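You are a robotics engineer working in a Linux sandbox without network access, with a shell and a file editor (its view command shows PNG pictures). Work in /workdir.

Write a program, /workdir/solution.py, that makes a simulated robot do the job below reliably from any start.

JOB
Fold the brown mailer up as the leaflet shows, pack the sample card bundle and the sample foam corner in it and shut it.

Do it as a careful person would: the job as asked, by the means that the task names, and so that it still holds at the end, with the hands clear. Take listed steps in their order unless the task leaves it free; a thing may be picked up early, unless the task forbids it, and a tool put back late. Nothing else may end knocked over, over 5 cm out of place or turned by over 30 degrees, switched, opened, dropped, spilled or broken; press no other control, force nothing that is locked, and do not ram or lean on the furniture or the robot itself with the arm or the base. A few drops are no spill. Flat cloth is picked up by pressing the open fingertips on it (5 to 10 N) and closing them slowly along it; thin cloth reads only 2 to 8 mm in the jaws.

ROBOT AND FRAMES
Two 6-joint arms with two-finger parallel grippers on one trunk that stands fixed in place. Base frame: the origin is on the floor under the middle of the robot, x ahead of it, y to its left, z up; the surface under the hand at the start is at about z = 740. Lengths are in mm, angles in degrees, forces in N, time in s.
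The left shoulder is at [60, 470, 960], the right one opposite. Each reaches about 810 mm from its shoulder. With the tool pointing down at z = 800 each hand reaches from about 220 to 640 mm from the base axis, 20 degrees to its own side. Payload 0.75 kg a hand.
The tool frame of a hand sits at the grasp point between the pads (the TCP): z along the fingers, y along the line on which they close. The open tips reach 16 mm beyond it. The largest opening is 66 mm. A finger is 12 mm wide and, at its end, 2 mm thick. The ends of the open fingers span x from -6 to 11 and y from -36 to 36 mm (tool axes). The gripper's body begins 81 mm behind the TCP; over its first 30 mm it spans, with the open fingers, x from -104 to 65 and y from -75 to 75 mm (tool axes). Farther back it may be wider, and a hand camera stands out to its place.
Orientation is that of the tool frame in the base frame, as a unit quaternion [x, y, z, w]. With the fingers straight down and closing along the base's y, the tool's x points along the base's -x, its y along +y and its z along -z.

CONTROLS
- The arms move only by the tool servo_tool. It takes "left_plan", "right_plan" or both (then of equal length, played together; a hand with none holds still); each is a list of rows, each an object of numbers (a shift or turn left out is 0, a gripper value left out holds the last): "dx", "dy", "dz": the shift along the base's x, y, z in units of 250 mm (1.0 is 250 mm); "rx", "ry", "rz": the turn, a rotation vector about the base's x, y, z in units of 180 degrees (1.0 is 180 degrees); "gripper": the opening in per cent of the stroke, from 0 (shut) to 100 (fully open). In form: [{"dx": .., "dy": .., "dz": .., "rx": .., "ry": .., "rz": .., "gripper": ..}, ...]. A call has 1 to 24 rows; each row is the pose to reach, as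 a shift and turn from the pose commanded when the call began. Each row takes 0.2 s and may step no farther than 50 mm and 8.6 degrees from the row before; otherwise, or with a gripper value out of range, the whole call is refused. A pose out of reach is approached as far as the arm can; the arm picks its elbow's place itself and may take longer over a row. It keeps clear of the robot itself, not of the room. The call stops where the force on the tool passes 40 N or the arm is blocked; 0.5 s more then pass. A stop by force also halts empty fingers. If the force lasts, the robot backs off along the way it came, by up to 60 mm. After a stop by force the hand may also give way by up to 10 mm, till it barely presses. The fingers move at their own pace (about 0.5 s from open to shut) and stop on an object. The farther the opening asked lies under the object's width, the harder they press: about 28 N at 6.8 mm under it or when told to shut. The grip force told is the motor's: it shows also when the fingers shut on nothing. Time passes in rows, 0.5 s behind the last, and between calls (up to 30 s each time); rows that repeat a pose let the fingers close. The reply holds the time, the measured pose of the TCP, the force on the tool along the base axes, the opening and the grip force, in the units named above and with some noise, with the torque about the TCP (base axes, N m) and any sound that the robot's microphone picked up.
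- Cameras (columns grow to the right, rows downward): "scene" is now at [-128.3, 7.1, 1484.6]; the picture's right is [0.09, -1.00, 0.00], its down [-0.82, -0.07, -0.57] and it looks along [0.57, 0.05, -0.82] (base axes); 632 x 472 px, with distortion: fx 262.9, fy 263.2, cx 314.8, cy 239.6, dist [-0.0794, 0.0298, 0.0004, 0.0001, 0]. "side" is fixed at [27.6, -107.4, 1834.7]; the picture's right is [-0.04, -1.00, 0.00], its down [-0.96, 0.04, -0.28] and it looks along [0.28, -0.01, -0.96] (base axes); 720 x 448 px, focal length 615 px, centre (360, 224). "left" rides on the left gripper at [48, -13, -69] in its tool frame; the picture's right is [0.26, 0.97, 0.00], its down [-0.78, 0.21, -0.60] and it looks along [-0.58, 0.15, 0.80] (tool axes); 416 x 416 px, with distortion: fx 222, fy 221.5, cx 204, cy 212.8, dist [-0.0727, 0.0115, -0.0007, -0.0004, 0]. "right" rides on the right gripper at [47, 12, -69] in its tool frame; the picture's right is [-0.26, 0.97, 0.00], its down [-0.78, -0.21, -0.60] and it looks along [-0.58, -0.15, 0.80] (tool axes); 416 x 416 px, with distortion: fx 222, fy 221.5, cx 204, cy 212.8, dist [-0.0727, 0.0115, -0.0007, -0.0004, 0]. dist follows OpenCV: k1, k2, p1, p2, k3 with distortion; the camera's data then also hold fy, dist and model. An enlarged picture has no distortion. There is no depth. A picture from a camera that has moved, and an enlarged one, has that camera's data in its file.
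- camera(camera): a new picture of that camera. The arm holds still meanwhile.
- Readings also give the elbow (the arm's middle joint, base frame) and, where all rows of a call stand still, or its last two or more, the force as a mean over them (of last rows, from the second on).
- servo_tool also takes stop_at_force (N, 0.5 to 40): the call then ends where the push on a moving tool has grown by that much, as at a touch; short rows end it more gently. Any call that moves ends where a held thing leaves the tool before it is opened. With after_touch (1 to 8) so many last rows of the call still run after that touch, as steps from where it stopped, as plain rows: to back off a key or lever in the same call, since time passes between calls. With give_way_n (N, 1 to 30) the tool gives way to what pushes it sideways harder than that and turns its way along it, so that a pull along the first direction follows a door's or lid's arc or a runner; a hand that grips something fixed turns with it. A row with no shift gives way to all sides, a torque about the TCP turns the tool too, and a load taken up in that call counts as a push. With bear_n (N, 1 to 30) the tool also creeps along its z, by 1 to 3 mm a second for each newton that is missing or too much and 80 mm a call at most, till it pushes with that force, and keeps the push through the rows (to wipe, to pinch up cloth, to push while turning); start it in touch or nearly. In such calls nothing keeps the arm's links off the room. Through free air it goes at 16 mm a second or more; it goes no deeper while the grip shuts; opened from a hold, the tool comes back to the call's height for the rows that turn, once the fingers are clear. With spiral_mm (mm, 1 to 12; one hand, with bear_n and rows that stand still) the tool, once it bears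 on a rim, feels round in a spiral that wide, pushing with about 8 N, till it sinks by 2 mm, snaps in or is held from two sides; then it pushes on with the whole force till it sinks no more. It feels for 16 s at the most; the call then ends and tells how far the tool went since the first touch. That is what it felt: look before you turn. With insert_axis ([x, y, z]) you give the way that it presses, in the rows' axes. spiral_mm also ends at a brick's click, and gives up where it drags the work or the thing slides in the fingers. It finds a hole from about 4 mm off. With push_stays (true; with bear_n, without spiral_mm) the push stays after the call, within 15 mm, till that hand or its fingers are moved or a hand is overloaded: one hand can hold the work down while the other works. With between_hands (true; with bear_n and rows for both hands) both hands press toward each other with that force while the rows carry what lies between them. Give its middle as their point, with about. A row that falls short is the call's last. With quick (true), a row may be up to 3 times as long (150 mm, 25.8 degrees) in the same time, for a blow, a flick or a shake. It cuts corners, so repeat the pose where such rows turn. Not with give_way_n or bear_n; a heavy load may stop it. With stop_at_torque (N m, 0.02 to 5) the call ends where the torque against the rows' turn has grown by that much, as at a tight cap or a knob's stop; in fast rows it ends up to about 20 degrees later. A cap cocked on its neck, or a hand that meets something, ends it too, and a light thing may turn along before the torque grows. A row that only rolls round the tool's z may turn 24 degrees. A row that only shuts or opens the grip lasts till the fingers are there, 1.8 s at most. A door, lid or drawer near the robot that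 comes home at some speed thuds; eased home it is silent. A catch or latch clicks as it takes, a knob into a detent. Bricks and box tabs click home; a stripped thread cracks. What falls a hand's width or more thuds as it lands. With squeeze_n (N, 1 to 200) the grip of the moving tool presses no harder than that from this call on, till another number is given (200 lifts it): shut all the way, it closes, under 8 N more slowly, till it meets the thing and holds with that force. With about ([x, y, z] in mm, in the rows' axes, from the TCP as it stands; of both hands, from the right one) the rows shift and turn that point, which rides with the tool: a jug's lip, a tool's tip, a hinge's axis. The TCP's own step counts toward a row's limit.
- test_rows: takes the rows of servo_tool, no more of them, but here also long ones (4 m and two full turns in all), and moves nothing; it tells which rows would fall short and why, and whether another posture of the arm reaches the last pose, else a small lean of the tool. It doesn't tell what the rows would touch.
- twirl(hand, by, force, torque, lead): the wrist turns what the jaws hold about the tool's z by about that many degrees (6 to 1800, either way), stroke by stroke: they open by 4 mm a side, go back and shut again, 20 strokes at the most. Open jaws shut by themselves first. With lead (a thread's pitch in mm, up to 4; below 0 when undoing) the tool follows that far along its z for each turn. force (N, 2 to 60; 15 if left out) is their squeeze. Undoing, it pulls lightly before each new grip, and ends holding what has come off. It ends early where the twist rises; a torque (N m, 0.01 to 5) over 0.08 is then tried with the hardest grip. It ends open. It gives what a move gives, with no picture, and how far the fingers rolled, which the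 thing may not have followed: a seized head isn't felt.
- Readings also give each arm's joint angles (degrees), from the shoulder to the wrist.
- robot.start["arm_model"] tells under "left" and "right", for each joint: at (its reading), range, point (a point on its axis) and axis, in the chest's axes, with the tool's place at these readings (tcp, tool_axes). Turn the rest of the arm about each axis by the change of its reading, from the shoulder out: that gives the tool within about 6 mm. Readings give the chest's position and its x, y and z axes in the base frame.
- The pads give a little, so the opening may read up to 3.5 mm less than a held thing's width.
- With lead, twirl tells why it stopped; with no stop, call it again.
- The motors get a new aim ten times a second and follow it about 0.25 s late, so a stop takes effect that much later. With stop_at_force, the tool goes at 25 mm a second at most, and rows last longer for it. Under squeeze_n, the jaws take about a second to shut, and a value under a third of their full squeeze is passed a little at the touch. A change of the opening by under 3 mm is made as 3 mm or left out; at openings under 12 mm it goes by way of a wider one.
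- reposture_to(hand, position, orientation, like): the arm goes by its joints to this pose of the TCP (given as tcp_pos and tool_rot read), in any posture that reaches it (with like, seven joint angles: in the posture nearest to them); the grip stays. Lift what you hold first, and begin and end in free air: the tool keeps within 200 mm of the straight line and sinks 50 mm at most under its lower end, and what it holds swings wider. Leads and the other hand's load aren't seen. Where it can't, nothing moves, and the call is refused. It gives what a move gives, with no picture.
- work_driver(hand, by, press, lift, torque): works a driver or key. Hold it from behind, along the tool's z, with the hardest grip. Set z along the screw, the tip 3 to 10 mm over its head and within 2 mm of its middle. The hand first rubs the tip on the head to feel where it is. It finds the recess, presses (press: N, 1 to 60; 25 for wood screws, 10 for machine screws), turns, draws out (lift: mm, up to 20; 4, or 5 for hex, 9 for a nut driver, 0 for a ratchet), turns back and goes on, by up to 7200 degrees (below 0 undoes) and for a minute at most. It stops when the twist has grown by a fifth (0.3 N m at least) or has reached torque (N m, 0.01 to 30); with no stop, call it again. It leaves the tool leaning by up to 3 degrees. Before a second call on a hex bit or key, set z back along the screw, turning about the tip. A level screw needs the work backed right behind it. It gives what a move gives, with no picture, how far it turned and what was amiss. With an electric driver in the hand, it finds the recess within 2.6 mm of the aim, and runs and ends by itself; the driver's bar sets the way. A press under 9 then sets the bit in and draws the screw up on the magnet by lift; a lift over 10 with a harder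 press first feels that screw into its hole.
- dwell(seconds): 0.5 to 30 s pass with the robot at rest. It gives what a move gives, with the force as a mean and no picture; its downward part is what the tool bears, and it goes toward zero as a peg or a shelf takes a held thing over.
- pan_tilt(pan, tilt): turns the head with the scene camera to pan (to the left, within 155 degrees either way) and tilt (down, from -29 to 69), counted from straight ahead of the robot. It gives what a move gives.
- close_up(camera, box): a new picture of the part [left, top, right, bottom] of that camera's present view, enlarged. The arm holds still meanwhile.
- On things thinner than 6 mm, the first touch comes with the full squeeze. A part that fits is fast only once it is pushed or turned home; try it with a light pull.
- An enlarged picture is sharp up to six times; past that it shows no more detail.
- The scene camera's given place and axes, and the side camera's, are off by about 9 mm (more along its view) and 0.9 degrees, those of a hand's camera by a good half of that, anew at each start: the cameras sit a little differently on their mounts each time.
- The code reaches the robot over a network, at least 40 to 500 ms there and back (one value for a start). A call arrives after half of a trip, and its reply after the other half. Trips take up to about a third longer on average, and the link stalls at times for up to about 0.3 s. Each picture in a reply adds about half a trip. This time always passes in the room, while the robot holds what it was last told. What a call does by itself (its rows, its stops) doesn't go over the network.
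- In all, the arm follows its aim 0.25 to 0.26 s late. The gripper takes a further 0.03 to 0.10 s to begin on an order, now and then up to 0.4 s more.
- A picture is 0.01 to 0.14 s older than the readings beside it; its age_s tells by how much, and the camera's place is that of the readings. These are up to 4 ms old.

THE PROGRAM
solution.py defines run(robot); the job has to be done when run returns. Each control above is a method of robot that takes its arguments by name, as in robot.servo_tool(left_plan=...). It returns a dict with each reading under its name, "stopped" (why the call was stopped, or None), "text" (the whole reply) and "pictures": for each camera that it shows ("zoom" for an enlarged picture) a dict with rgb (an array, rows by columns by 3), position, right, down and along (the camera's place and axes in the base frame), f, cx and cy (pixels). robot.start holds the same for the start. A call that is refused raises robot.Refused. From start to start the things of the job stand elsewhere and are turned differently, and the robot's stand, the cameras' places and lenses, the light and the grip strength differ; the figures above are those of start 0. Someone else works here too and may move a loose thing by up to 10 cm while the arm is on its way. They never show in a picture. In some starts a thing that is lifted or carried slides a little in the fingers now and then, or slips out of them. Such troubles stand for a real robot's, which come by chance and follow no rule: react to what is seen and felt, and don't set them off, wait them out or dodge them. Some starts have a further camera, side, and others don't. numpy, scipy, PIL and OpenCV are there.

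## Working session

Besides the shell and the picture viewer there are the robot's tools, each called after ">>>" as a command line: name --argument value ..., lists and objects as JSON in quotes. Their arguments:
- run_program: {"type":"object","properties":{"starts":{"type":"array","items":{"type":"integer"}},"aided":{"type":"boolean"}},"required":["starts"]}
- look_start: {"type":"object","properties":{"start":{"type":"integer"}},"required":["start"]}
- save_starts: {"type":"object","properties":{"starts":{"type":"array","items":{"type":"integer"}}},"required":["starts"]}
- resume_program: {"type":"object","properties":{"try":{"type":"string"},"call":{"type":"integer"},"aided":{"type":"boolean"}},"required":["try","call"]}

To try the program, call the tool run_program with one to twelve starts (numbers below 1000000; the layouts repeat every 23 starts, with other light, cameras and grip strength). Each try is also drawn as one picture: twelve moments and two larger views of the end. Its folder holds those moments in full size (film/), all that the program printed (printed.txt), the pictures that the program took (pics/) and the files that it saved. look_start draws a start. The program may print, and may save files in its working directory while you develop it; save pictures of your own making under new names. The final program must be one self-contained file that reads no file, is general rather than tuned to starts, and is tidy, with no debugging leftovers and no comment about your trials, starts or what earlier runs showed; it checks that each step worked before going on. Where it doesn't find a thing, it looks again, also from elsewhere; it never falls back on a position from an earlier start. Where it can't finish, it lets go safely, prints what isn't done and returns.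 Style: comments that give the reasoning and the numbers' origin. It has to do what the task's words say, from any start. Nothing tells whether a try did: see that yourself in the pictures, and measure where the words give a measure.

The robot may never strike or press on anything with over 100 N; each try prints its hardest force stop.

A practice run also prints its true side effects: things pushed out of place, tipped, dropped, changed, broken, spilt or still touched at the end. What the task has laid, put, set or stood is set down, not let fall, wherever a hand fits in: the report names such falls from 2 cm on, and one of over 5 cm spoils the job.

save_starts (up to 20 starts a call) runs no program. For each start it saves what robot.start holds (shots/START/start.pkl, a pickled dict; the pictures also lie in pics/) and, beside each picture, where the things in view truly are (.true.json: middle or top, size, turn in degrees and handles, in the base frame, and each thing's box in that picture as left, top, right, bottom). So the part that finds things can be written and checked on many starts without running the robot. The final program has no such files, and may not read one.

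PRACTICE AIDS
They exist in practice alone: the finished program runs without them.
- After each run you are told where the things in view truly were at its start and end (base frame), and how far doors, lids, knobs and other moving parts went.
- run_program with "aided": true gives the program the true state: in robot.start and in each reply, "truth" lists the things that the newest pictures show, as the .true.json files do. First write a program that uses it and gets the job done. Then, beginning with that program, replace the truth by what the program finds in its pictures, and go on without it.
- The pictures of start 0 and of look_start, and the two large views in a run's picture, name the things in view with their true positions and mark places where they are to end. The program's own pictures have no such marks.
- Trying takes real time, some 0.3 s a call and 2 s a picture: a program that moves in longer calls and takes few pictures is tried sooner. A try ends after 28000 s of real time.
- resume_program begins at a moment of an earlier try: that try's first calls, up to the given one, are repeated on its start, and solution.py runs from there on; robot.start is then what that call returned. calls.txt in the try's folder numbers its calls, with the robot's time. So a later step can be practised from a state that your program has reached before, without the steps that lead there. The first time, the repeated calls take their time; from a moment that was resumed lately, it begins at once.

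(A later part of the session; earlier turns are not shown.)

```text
truly, at the end (base frame, mm): brown mailer middle [345.0, -33.0, 741.0], turned -93.0 degrees; sample card bundle middle [350.0, 4.0, 751.0], turned 85.0 degrees; brown mailer inside top [349.0, -33.0, 743.0], turned -93.0 degrees; sample foam corner middle [334.0, -67.0, 751.0], turned -92.0 degrees; mailer leaflet middle [296.0, -602.0, 873.0], turned -135.0 degrees; brown mailer right wall top middle [340.0, -123.0, 804.0], turned to 94.2 degrees (shut 90.0, open 0.0); brown mailer right outer wall middle [340.0, -126.0, 773.0], turned to 89.6 degrees (shut 90.0, open 0.0); brown mailer right front ear middle [308.0, -121.0, 772.0], turned to 89.5 degrees (shut 90.0, open 0.0); brown mailer right inner wall middle [340.0, -119.0, 773.0], turned to 85.2 degrees (shut 90.0, open 0.0); brown mailer right back ear middle [371.0, -124.0, 771.0], turned to 89.5 degrees (shut 90.0, open 0.0); brown mailer right lid wing middle [341.0, -113.0, 779.0], turned to 93.3 degrees (shut 90.0, open 0.0); brown mailer left wall top middle [349.0, 57.0, 804.0], turned to 93.8 degrees (shut 90.0, open 0.0); brown mailer left front ear middle [318.0, 59.0, 772.0], turned to 89.5 degrees (shut 90.0, open 0.0); brown mailer left outer wall middle [349.0, 61.0, 773.0], turned to 89.6 degrees (shut 90.0, open 0.0); brown mailer left inner wall middle [349.0, 54.0, 773.0], turned to 85.5 degrees (shut 90.0, open 0.0); brown mailer left back ear middle [380.0, 56.0, 771.0], turned to 89.5 degrees (shut 90.0, open 0.0)
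truly, parts that move: brown mailer tuck flap turns from 90 (shut) to 0 (open) degrees: -0 at the start, -0 to 115.2 on the way, 88.3 at the end; brown mailer right lid wing turns from 90 (shut) to 0 (open) degrees: 0 at the start, -1.2 to 172 on the way, 93.3 at the end; brown mailer lid turns from 90 (shut) to 0 (open) degrees: -0 at the start, -22.2 to 91.3 on the way, 91.3 at the end; brown mailer left lid wing turns from 90 (shut) to 0 (open) degrees: 0 at the start, -14.4 to 172 on the way, 103.3 at the end; brown mailer back wall turns from 90 (shut) to 0 (open) degrees: -0 at the start, -0.3 to 130.2 on the way, 89.8 at the end; brown mailer right back ear turns from 90 (shut) to 0 (open) degrees: 0 at the start, -1.8 to 157 on the way, 89.5 at the end; brown mailer left back ear turns from 90 (shut) to 0 (open) degrees: 0 at the start, -7.8 to 155.7 on the way, 89.5 at the end; brown mailer left front ear turns from 90 (shut) to 0 (open) degrees: -0 at the start, -42.5 to 170.6 on the way, 89.5 at the end
The mailer is folded, packed and shut.

start 241: the program ran to its end; ended at 1434 s after 682 calls; force stops 1, the hardest at 40 N; side effects: none; picture: runs/116_start241/film.png
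truly, at the start (base frame, mm): brown mailer middle [231.0, -14.0, 741.0], turned -101.0 degrees; sample card bundle middle [314.0, 298.0, 748.0], turned 176.0 degrees; brown mailer inside top [235.0, -14.0, 743.0], turned -101.0 degrees; sample foam corner middle [380.0, -276.0, 748.0], turned 168.0 degrees; brown mailer right lid wing middle [382.0, -151.0, 741.0], turned to 0.0 degrees (shut 90.0, open 0.0); brown mailer right back ear middle [294.0, -143.0, 741.0], turned to 0.0 degrees (shut 90.0, open 0.0); brown mailer left inner wall middle [269.0, 177.0, 741.0], turned to 0.0 degrees (shut 90.0, open 0.0); brown mailer left wall top middle [262.0, 143.0, 741.0], turned to 0.0 degrees (shut 90.0, open 0.0); brown mailer lid middle [402.0, -47.0, 741.0], turned to -0.0 degrees (shut 90.0, open 0.0); brown mailer left outer wall middle [255.0, 109.0, 741.0], turned to -0.0 degrees (shut 90.0, open 0.0); brown mailer left back ear middle [338.0, 82.0, 741.0], turned to 0.0 degrees (shut 90.0, open 0.0); brown mailer tuck flap middle [483.0, -63.0, 741.0], turned to -0.0 degrees (shut 90.0, open 0.0); brown mailer back wall middle [318.0, -31.0, 741.0], turned to -0.0 degrees (shut 90.0, open 0.0); brown mailer right outer wall middle [207.0, -136.0, 741.0], turned to -0.0 degrees (shut 90.0, open 0.0); brown mailer right wall top middle [200.0, -170.0, 741.0], turned to 0.0 degrees (shut 90.0, open 0.0); brown mailer right inner wall middle [193.0, -204.0, 741.0], turned to 0.0 degrees (shut 90.0, open 0.0)
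truly, at the end (base frame, mm): brown mailer middle [344.0, 7.0, 741.0], turned -92.0 degrees; sample card bundle middle [347.0, 47.0, 751.0], turned -94.0 degrees; brown mailer inside top [348.0, 7.0, 743.0], turned -92.0 degrees; sample foam corner middle [336.0, -29.0, 751.0], turned -93.0 degrees; mailer leaflet middle [595.0, -373.0, 873.0], turned -96.0 degrees; brown mailer left wall top middle [347.0, 97.0, 804.0], turned to 94.0 degrees (shut 90.0, open 0.0); brown mailer right wall top middle [341.0, -83.0, 804.0], turned to 94.1 degrees (shut 90.0, open 0.0); brown mailer left front ear middle [316.0, 98.0, 772.0], turned to 89.5 degrees (shut 90.0, open 0.0); brown mailer left outer wall middle [347.0, 100.0, 773.0], turned to 89.6 degrees (shut 90.0, open 0.0); brown mailer left inner wall middle [347.0, 93.0, 773.0], turned to 85.4 degrees (shut 90.0, open 0.0); brown mailer right outer wall middle [341.0, -87.0, 773.0], turned to 89.6 degrees (shut 90.0, open 0.0); brown mailer right front ear middle [309.0, -82.0, 772.0], turned to 89.5 degrees (shut 90.0, open 0.0); brown mailer left back ear middle [378.0, 96.0, 771.0], turned to 89.5 degrees (shut 90.0, open 0.0); brown mailer left lid wing middle [348.0, 83.0, 780.0], turned to 103.3 degrees (shut 90.0, open 0.0); brown mailer right inner wall middle [341.0, -80.0, 773.0], turned to 85.3 degrees (shut 90.0, open 0.0); brown mailer right back ear middle [372.0, -85.0, 771.0], turned to 89.5 degrees (shut 90.0, open 0.0)
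truly, parts that move: brown mailer right lid wing turns from 90 (shut) to 0 (open) degrees: 0 at the start, -1.5 to 172 on the way, 94.5 at the end; brown mailer right back ear turns from 90 (shut) to 0 (open) degrees: 0 at the start, -2.8 to 155.6 on the way, 89.5 at the end; brown mailer left inner wall turns from 90 (shut) to 0 (open) degrees: 0 at the start, 0 to 134.5 on the way, 85.4 at the end; brown mailer left wall top turns from 90 (shut) to 0 (open) degrees: 0 at the start, -0.8 to 95 on the way, 94 at the end; brown mailer lid turns from 90 (shut) to 0 (open) degrees: -0 at the start, -12.7 to 91.4 on the way, 91.3 at the end; brown mailer left outer wall turns from 90 (shut) to 0 (open) degrees: -0 at the start, -0 to 90.5 on the way, 89.6 at the end; brown mailer left back ear turns from 90 (shut) to 0 (open) degrees: 0 at the start, -2.5 to 156.4 on the way, 89.5 at the end; brown mailer tuck flap turns from 90 (shut) to 0 (open) degrees: -0 at the start, -0 to 125.9 on the way, 88.3 at the end
The mailer is folded, packed and shut.

start 244: the program ran to its end; ended at 1556 s after 721 calls; force stops 0; side effects: none; picture: runs/116_start244/film.png
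truly, at the start (base frame, mm): brown mailer middle [353.0, -128.0, 741.0], turned -121.0 degrees; sample card bundle middle [412.0, 150.0, 748.0], turned -54.0 degrees; brown mailer inside top [356.0, -130.0, 743.0], turned -121.0 degrees; sample foam corner middle [412.0, -426.0, 748.0], turned 9.0 degrees; brown mailer left front ear middle [337.0, 15.0, 741.0], turned to -0.0 degrees (shut 90.0, open 0.0); brown mailer front wall middle [278.0, -83.0, 741.0], turned to 0.0 degrees (shut 90.0, open 0.0); brown mailer left outer wall middle [417.0, -20.0, 741.0], turned to -0.0 degrees (shut 90.0, open 0.0); brown mailer left wall top middle [435.0, 9.0, 741.0], turned to 0.0 degrees (shut 90.0, open 0.0); brown mailer left inner wall middle [452.0, 39.0, 741.0], turned to 0.0 degrees (shut 90.0, open 0.0); brown mailer right lid wing middle [449.0, -308.0, 741.0], turned to 0.0 degrees (shut 90.0, open 0.0); brown mailer right front ear middle [219.0, -182.0, 741.0], turned to -0.0 degrees (shut 90.0, open 0.0); brown mailer left back ear middle [486.0, -74.0, 741.0], turned to 0.0 degrees (shut 90.0, open 0.0); brown mailer back wall middle [429.0, -173.0, 741.0], turned to -0.0 degrees (shut 90.0, open 0.0); brown mailer right back ear middle [368.0, -271.0, 741.0], turned to 0.0 degrees (shut 90.0, open 0.0); brown mailer right outer wall middle [289.0, -235.0, 741.0], turned to -0.0 degrees (shut 90.0, open 0.0); brown mailer lid middle [503.0, -217.0, 741.0], turned to -0.0 degrees (shut 90.0, open 0.0)
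truly, at the end (base frame, mm): brown mailer middle [342.0, 9.0, 741.0], turned -91.0 degrees; sample card bundle middle [343.0, 45.0, 751.0], turned -93.0 degrees; brown mailer inside top [346.0, 9.0, 743.0], turned -91.0 degrees; sample foam corner middle [410.0, -400.0, 748.0], turned -151.0 degrees; brown mailer left lid wing middle [403.0, 113.0, 860.0], turned to -3.0 degrees (shut 90.0, open 0.0); brown mailer right lid wing middle [400.0, -97.0, 860.0], turned to -1.4 degrees (shut 90.0, open 0.0); brown mailer left wall top middle [343.0, 99.0, 804.0], turned to 93.7 degrees (shut 90.0, open 0.0); brown mailer left outer wall middle [343.0, 103.0, 773.0], turned to 89.6 degrees (shut 90.0, open 0.0); brown mailer left front ear middle [311.0, 100.0, 772.0], turned to 89.5 degrees (shut 90.0, open 0.0); brown mailer right wall top middle [340.0, -81.0, 804.0], turned to 93.3 degrees (shut 90.0, open 0.0); brown mailer left inner wall middle [343.0, 96.0, 773.0], turned to 85.6 degrees (shut 90.0, open 0.0); brown mailer left back ear middle [375.0, 99.0, 772.0], turned to 89.5 degrees (shut 90.0, open 0.0); brown mailer right outer wall middle [340.0, -84.0, 773.0], turned to 89.6 degrees (shut 90.0, open 0.0); brown mailer right front ear middle [309.0, -81.0, 772.0], turned to 89.5 degrees (shut 90.0, open 0.0); brown mailer right inner wall middle [341.0, -77.0, 773.0], turned to 86.0 degrees (shut 90.0, open 0.0); brown mailer right back ear middle [372.0, -81.0, 772.0], turned to 89.5 degrees (shut 90.0, open 0.0)
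truly, parts that move: brown mailer left front ear turns from 90 (shut) to 0 (open) degrees: -0 at the start, -49.2 to 167.5 on the way, 89.5 at the end; brown mailer front wall turns from 90 (shut) to 0 (open) degrees: 0 at the start, 0 to 153.9 on the way, 89.4 at the end; brown mailer left outer wall turns from 90 (shut) to 0 (open) degrees: -0 at the start, -0.1 to 90.5 on the way, 89.6 at the end; brown mailer left wall top turns from 90 (shut) to 0 (open) degrees: 0 at the start, -0.9 to 95 on the way, 93.7 at the end; brown mailer left inner wall turns from 90 (shut) to 0 (open) degrees: 0 at the start, -0.1 to 132.9 on the way, 85.6 at the end; brown mailer right lid wing turns from 90 (shut) to 0 (open) degrees: 0 at the start, -1.7 to 3.9 on the way, -1.4 at the end; brown mailer right front ear turns from 90 (shut) to 0 (open) degrees: -0 at the start, -49.2 to 168.1 on the way, 89.5 at the end; brown mailer left back ear turns from 90 (shut) to 0 (open) degrees: 0 at the start, -3 to 156.7 on the way, 89.5 at the end
Stopped: the foam corner is not in the box. Not done: packing the card bundle and the foam corner, folding the wings and the flap in, shutting the lid.

start 247: the program ran to its end; ended at 1442 s after 744 calls; force stops 0; side effects: none; picture: runs/116_start247/film.png
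truly, at the start (base frame, mm): brown mailer middle [248.0, 89.0, 741.0], turned -111.0 degrees; sample card bundle middle [371.0, 436.0, 748.0], turned 152.0 degrees; brown mailer inside top [252.0, 88.0, 743.0], turned -111.0 degrees; sample foam corner middle [351.0, -303.0, 748.0], turned -146.0 degrees; brown mailer right back ear middle [288.0, -49.0, 741.0], turned to 0.0 degrees (shut 90.0, open 0.0); brown mailer right outer wall middle [204.0, -28.0, 741.0], turned to -0.0 degrees (shut 90.0, open 0.0); brown mailer left inner wall middle [316.0, 271.0, 741.0], turned to 0.0 degrees (shut 90.0, open 0.0); brown mailer right wall top middle [192.0, -61.0, 741.0], turned to 0.0 degrees (shut 90.0, open 0.0); brown mailer right lid wing middle [374.0, -71.0, 741.0], turned to 0.0 degrees (shut 90.0, open 0.0); brown mailer right inner wall middle [180.0, -93.0, 741.0], turned to 0.0 degrees (shut 90.0, open 0.0); brown mailer back wall middle [330.0, 58.0, 741.0], turned to -0.0 degrees (shut 90.0, open 0.0); brown mailer left wall top middle [304.0, 239.0, 741.0], turned to 0.0 degrees (shut 90.0, open 0.0); brown mailer lid middle [411.0, 28.0, 741.0], turned to -0.0 degrees (shut 90.0, open 0.0); brown mailer left outer wall middle [292.0, 206.0, 741.0], turned to -0.0 degrees (shut 90.0, open 0.0); brown mailer left back ear middle [369.0, 166.0, 741.0], turned to 0.0 degrees (shut 90.0, open 0.0); brown mailer front wall middle [166.0, 120.0, 741.0], turned to 0.0 degrees (shut 90.0, open 0.0)
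truly, at the end (base frame, mm): brown mailer middle [337.0, 11.0, 741.0], turned -91.0 degrees; sample card bundle middle [338.0, 51.0, 751.0], turned 87.0 degrees; brown mailer inside top [341.0, 11.0, 743.0], turned -91.0 degrees; brown mailer left wall top middle [339.0, 101.0, 804.0], turned to 93.7 degrees (shut 90.0, open 0.0); brown mailer left outer wall middle [339.0, 104.0, 773.0], turned to 89.6 degrees (shut 90.0, open 0.0); brown mailer left front ear middle [307.0, 102.0, 772.0], turned to 89.5 degrees (shut 90.0, open 0.0); brown mailer right wall top middle [335.0, -79.0, 804.0], turned to 94.0 degrees (shut 90.0, open 0.0); brown mailer left inner wall middle [339.0, 97.0, 773.0], turned to 85.6 degrees (shut 90.0, open 0.0); brown mailer left back ear middle [370.0, 100.0, 771.0], turned to 89.5 degrees (shut 90.0, open 0.0); brown mailer left lid wing middle [339.0, 88.0, 780.0], turned to 103.3 degrees (shut 90.0, open 0.0); brown mailer right outer wall middle [335.0, -83.0, 773.0], turned to 89.6 degrees (shut 90.0, open 0.0); mailer leaflet middle [610.0, -227.0, 873.0], turned -95.0 degrees; brown mailer right inner wall middle [335.0, -75.0, 773.0], turned to 85.4 degrees (shut 90.0, open 0.0); brown mailer right back ear middle [366.0, -80.0, 771.0], turned to 89.5 degrees (shut 90.0, open 0.0); brown mailer right lid wing middle [336.0, -70.0, 779.0], turned to 93.8 degrees (shut 90.0, open 0.0); brown mailer lid middle [337.0, 11.0, 802.0], turned to 91.3 degrees (shut 90.0, open 0.0)
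truly, parts that move: brown mailer right back ear turns from 90 (shut) to 0 (open) degrees: 0 at the start, -2.6 to 159.5 on the way, 89.5 at the end; brown mailer right outer wall turns from 90 (shut) to 0 (open) degrees: -0 at the start, -0 to 90.5 on the way, 89.6 at the end; brown mailer left inner wall turns from 90 (shut) to 0 (open) degrees: 0 at the start, 0 to 137.1 on the way, 85.6 at the end; brown mailer right wall top turns from 90 (shut) to 0 (open) degrees: 0 at the start, -1.5 to 95.1 on the way, 94 at the end; brown mailer right lid wing turns from 90 (shut) to 0 (open) degrees: 0 at the start, -2.3 to 172 on the way, 93.8 at the end; brown mailer right inner wall turns from 90 (shut) to 0 (open) degrees: 0 at the start, 0 to 131.1 on the way, 85.4 at the end; brown mailer back wall turns from 90 (shut) to 0 (open) degrees: -0 at the start, -0.1 to 125.6 on the way, 91.1 at the end; brown mailer left wall top turns from 90 (shut) to 0 (open) degrees: 0 at the start, -1.5 to 95 on the way, 93.7 at the end
The mailer is folded, packed and shut.

start 249: the program ran to its end; ended at 1386 s after 729 calls; force stops 0; side effects: none; picture: runs/116_start249/film.png
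truly, at the start (base frame, mm): brown mailer middle [312.0, -130.0, 741.0], turned -77.0 degrees; sample card bundle middle [450.0, 192.0, 748.0], turned -41.0 degrees; brown mailer inside top [316.0, -129.0, 743.0], turned -77.0 degrees; sample foam corner middle [393.0, -464.0, 748.0], turned -72.0 degrees; brown mailer right inner wall middle [355.0, -320.0, 741.0], turned to 0.0 degrees (shut 90.0, open 0.0); brown mailer left outer wall middle [284.0, -8.0, 741.0], turned to -0.0 degrees (shut 90.0, open 0.0); brown mailer left wall top middle [276.0, 26.0, 741.0], turned to 0.0 degrees (shut 90.0, open 0.0); brown mailer right wall top middle [347.0, -286.0, 741.0], turned to 0.0 degrees (shut 90.0, open 0.0); brown mailer left inner wall middle [269.0, 59.0, 741.0], turned to 0.0 degrees (shut 90.0, open 0.0); brown mailer left back ear middle [371.0, 1.0, 741.0], turned to 0.0 degrees (shut 90.0, open 0.0); brown mailer left front ear middle [202.0, -37.0, 741.0], turned to -0.0 degrees (shut 90.0, open 0.0); brown mailer right outer wall middle [339.0, -252.0, 741.0], turned to -0.0 degrees (shut 90.0, open 0.0); brown mailer right back ear middle [422.0, -223.0, 741.0], turned to 0.0 degrees (shut 90.0, open 0.0); mailer leaflet middle [669.0, -423.0, 873.0], turned -94.0 degrees; brown mailer back wall middle [398.0, -111.0, 741.0], turned to -0.0 degrees (shut 90.0, open 0.0); brown mailer right front ear middle [253.0, -262.0, 741.0], turned to -0.0 degrees (shut 90.0, open 0.0)
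truly, at the end (base frame, mm): brown mailer middle [351.0, 9.0, 741.0], turned -91.0 degrees; sample card bundle middle [356.0, 47.0, 751.0], turned -93.0 degrees; brown mailer inside top [355.0, 9.0, 743.0], turned -91.0 degrees; sample foam corner middle [355.0, -24.0, 751.0], turned 179.0 degrees; brown mailer left wall top middle [353.0, 99.0, 804.0], turned to 93.9 degrees (shut 90.0, open 0.0); brown mailer right wall top middle [350.0, -81.0, 804.0], turned to 94.2 degrees (shut 90.0, open 0.0); brown mailer left front ear middle [321.0, 99.0, 772.0], turned to 89.5 degrees (shut 90.0, open 0.0); brown mailer left outer wall middle [353.0, 102.0, 773.0], turned to 89.6 degrees (shut 90.0, open 0.0); brown mailer left inner wall middle [353.0, 95.0, 773.0], turned to 85.5 degrees (shut 90.0, open 0.0); brown mailer right outer wall middle [350.0, -85.0, 773.0], turned to 89.6 degrees (shut 90.0, open 0.0); brown mailer right front ear middle [318.0, -81.0, 772.0], turned to 89.5 degrees (shut 90.0, open 0.0); brown mailer left back ear middle [384.0, 98.0, 771.0], turned to 89.5 degrees (shut 90.0, open 0.0); brown mailer left lid wing middle [354.0, 85.0, 780.0], turned to 103.3 degrees (shut 90.0, open 0.0); brown mailer right inner wall middle [350.0, -78.0, 773.0], turned to 85.2 degrees (shut 90.0, open 0.0); brown mailer right back ear middle [381.0, -82.0, 771.0], turned to 89.5 degrees (shut 90.0, open 0.0); brown mailer right lid wing middle [351.0, -72.0, 779.0], turned to 93.8 degrees (shut 90.0, open 0.0)
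truly, parts that move: brown mailer right inner wall turns from 90 (shut) to 0 (open) degrees: 0 at the start, 0 to 129.3 on the way, 85.2 at the end; brown mailer left outer wall turns from 90 (shut) to 0 (open) degrees: -0 at the start, -0.1 to 90.5 on the way, 89.6 at the end; brown mailer left wall top turns from 90 (shut) to 0 (open) degrees: 0 at the start, -0.4 to 95 on the way, 93.9 at the end; brown mailer right wall top turns from 90 (shut) to 0 (open) degrees: 0 at the start, -3.5 to 95 on the way, 94.2 at the end; brown mailer left inner wall turns from 90 (shut) to 0 (open) degrees: 0 at the start, 0 to 133.9 on the way, 85.5 at the end; brown mailer left back ear turns from 90 (shut) to 0 (open) degrees: 0 at the start, -2.4 to 157 on the way, 89.5 at the end; brown mailer left front ear turns from 90 (shut) to 0 (open) degrees: -0 at the start, -63.5 to 168.1 on the way, 89.5 at the end; brown mailer right outer wall turns from 90 (shut) to 0 (open) degrees: -0 at the start, -0.2 to 90.5 on the way, 89.6 at the end
The mailer is folded, packed and shut.

start 250: the program ran to its end; ended at 1582 s after 757 calls; force stops 1, the hardest at 43 N; side effects: none; picture: runs/116_start250/film.png
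truly, at the start (base frame, mm): brown mailer middle [302.0, 71.0, 741.0], turned -92.0 degrees; sample card bundle middle [420.0, 401.0, 748.0], turned -49.0 degrees; brown mailer inside top [306.0, 71.0, 743.0], turned -92.0 degrees; sample foam corner middle [455.0, -177.0, 748.0], turned 13.0 degrees; brown mailer left back ear middle [392.0, 183.0, 741.0], turned to 0.0 degrees (shut 90.0, open 0.0); brown mailer left wall top middle [307.0, 231.0, 741.0], turned to 0.0 degrees (shut 90.0, open 0.0); brown mailer left inner wall middle [308.0, 265.0, 741.0], turned to 0.0 degrees (shut 90.0, open 0.0); brown mailer left outer wall middle [306.0, 196.0, 741.0], turned to -0.0 degrees (shut 90.0, open 0.0); brown mailer left lid wing middle [480.0, 171.0, 741.0], turned to 0.0 degrees (shut 90.0, open 0.0); brown mailer left front ear middle [219.0, 189.0, 741.0], turned to -0.0 degrees (shut 90.0, open 0.0); brown mailer back wall middle [390.0, 68.0, 741.0], turned to -0.0 degrees (shut 90.0, open 0.0); brown mailer right outer wall middle [298.0, -54.0, 741.0], turned to -0.0 degrees (shut 90.0, open 0.0); brown mailer right wall top middle [297.0, -89.0, 741.0], turned to 0.0 degrees (shut 90.0, open 0.0); brown mailer right inner wall middle [296.0, -123.0, 741.0], turned to 0.0 degrees (shut 90.0, open 0.0); brown mailer right front ear middle [212.0, -41.0, 741.0], turned to -0.0 degrees (shut 90.0, open 0.0); brown mailer lid middle [477.0, 66.0, 741.0], turned to -0.0 degrees (shut 90.0, open 0.0)
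truly, at the end (base frame, mm): brown mailer middle [334.0, 12.0, 741.0], turned -89.0 degrees; sample card bundle middle [334.0, 50.0, 751.0], turned -91.0 degrees; brown mailer inside top [338.0, 12.0, 743.0], turned -89.0 degrees; sample foam corner middle [328.0, -22.0, 751.0], turned -90.0 degrees; brown mailer left wall top middle [332.0, 102.0, 804.0], turned to 94.0 degrees (shut 90.0, open 0.0); brown mailer left outer wall middle [332.0, 106.0, 773.0], turned to 89.6 degrees (shut 90.0, open 0.0); brown mailer right wall top middle [336.0, -78.0, 804.0], turned to 94.0 degrees (shut 90.0, open 0.0); brown mailer left front ear middle [300.0, 102.0, 772.0], turned to 89.5 degrees (shut 90.0, open 0.0); brown mailer left inner wall middle [332.0, 99.0, 773.0], turned to 85.4 degrees (shut 90.0, open 0.0); brown mailer left back ear middle [363.0, 103.0, 771.0], turned to 89.5 degrees (shut 90.0, open 0.0); brown mailer left lid wing middle [333.0, 89.0, 780.0], turned to 103.2 degrees (shut 90.0, open 0.0); brown mailer right outer wall middle [336.0, -81.0, 773.0], turned to 89.6 degrees (shut 90.0, open 0.0); brown mailer right front ear middle [304.0, -79.0, 772.0], turned to 89.5 degrees (shut 90.0, open 0.0); brown mailer right inner wall middle [336.0, -74.0, 773.0], turned to 85.4 degrees (shut 90.0, open 0.0); brown mailer right back ear middle [367.0, -77.0, 771.0], turned to 89.5 degrees (shut 90.0, open 0.0); brown mailer right lid wing middle [337.0, -68.0, 779.0], turned to 95.0 degrees (shut 90.0, open 0.0)
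truly, parts that move: brown mailer left back ear turns from 90 (shut) to 0 (open) degrees: 0 at the start, -1.6 to 155.1 on the way, 89.5 at the end; brown mailer left wall top turns from 90 (shut) to 0 (open) degrees: 0 at the start, -0.5 to 95 on the way, 94 at the end; brown mailer left inner wall turns from 90 (shut) to 0 (open) degrees: 0 at the start, -0.6 to 131.5 on the way, 85.4 at the end; brown mailer left outer wall turns from 90 (shut) to 0 (open) degrees: -0 at the start, -0.3 to 90.5 on the way, 89.6 at the end; brown mailer left lid wing turns from 90 (shut) to 0 (open) degrees: 0 at the start, -14.2 to 172 on the way, 103.2 at the end; brown mailer left front ear turns from 90 (shut) to 0 (open) degrees: -0 at the start, -73.4 to 167.2 on the way, 89.5 at the end; brown mailer back wall turns from 90 (shut) to 0 (open) degrees: -0 at the start, -2.4 to 119.5 on the way, 89.7 at the end; brown mailer right outer wall turns from 90 (shut) to 0 (open) degrees: -0 at the start, -0.8 to 90.5 on the way, 89.6 at the end
The mailer is folded, packed and shut.

start 233: the program ran to its end; ended at 1388 s after 720 calls; force stops 1, the hardest at 40 N; side effects: none; picture: runs/116_start233/film.png
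truly, at the start (base frame, mm): brown mailer middle [372.0, 7.0, 741.0], turned -53.0 degrees; sample card bundle middle [593.0, 298.0, 748.0], turned -44.0 degrees; brown mailer inside top [375.0, 9.0, 743.0], turned -53.0 degrees; sample foam corner middle [356.0, -371.0, 748.0], turned -116.0 degrees; brown mailer right front ear middle [372.0, -137.0, 741.0], turned to -0.0 degrees (shut 90.0, open 0.0); brown mailer front wall middle [302.0, -46.0, 741.0], turned to 0.0 degrees (shut 90.0, open 0.0); brown mailer right outer wall middle [448.0, -93.0, 741.0], turned to -0.0 degrees (shut 90.0, open 0.0); brown mailer right wall top middle [469.0, -121.0, 741.0], turned to 0.0 degrees (shut 90.0, open 0.0); brown mailer right inner wall middle [489.0, -148.0, 741.0], turned to 0.0 degrees (shut 90.0, open 0.0); brown mailer left front ear middle [234.0, 46.0, 741.0], turned to -0.0 degrees (shut 90.0, open 0.0); brown mailer right back ear middle [511.0, -33.0, 741.0], turned to 0.0 degrees (shut 90.0, open 0.0); brown mailer back wall middle [443.0, 60.0, 741.0], turned to -0.0 degrees (shut 90.0, open 0.0); brown mailer left outer wall middle [297.0, 107.0, 741.0], turned to -0.0 degrees (shut 90.0, open 0.0); brown mailer left wall top middle [276.0, 134.0, 741.0], turned to 0.0 degrees (shut 90.0, open 0.0); brown mailer left back ear middle [372.0, 151.0, 741.0], turned to 0.0 degrees (shut 90.0, open 0.0); brown mailer right lid wing middle [575.0, 28.0, 741.0], turned to 0.0 degrees (shut 90.0, open 0.0)
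truly, at the end (base frame, mm): brown mailer middle [353.0, 7.0, 741.0], turned -92.0 degrees; sample card bundle middle [356.0, 45.0, 751.0], turned -93.0 degrees; brown mailer inside top [357.0, 7.0, 743.0], turned -92.0 degrees; sample foam corner middle [347.0, -27.0, 751.0], turned -93.0 degrees; brown mailer left wall top middle [356.0, 97.0, 804.0], turned to 93.6 degrees (shut 90.0, open 0.0); brown mailer right wall top middle [350.0, -83.0, 804.0], turned to 94.2 degrees (shut 90.0, open 0.0); brown mailer left front ear middle [324.0, 98.0, 772.0], turned to 89.5 degrees (shut 90.0, open 0.0); brown mailer left outer wall middle [356.0, 100.0, 773.0], turned to 89.6 degrees (shut 90.0, open 0.0); brown mailer left inner wall middle [355.0, 93.0, 773.0], turned to 85.7 degrees (shut 90.0, open 0.0); brown mailer right outer wall middle [350.0, -87.0, 773.0], turned to 89.6 degrees (shut 90.0, open 0.0); brown mailer left back ear middle [386.0, 96.0, 771.0], turned to 89.5 degrees (shut 90.0, open 0.0); brown mailer right front ear middle [319.0, -82.0, 772.0], turned to 89.5 degrees (shut 90.0, open 0.0); brown mailer left lid wing middle [356.0, 84.0, 780.0], turned to 103.2 degrees (shut 90.0, open 0.0); brown mailer right inner wall middle [350.0, -79.0, 773.0], turned to 85.1 degrees (shut 90.0, open 0.0); brown mailer right back ear middle [381.0, -84.0, 771.0], turned to 89.5 degrees (shut 90.0, open 0.0); brown mailer right lid wing middle [352.0, -73.0, 779.0], turned to 94.1 degrees (shut 90.0, open 0.0)
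truly, parts that move: brown mailer right front ear turns from 90 (shut) to 0 (open) degrees: -0 at the start, -71.4 to 170.4 on the way, 89.5 at the end; brown mailer front wall turns from 90 (shut) to 0 (open) degrees: 0 at the start, 0 to 160.4 on the way, 89.3 at the end; brown mailer right outer wall turns from 90 (shut) to 0 (open) degrees: -0 at the start, -0.1 to 90.5 on the way, 89.6 at the end; brown mailer right wall top turns from 90 (shut) to 0 (open) degrees: 0 at the start, -1.9 to 95 on the way, 94.2 at the end; brown mailer right inner wall turns from 90 (shut) to 0 (open) degrees: 0 at the start, 0 to 128 on the way, 85.1 at the end; brown mailer left front ear turns from 90 (shut) to 0 (open) degrees: -0 at the start, -71.4 to 168 on the way, 89.5 at the end; brown mailer right back ear turns from 90 (shut) to 0 (open) degrees: 0 at the start, -4.5 to 157.1 on the way, 89.5 at the end; brown mailer back wall turns from 90 (shut) to 0 (open) degrees: -0 at the start, -0 to 121.8 on the way, 89.7 at the end
The mailer is folded, packed and shut.
```

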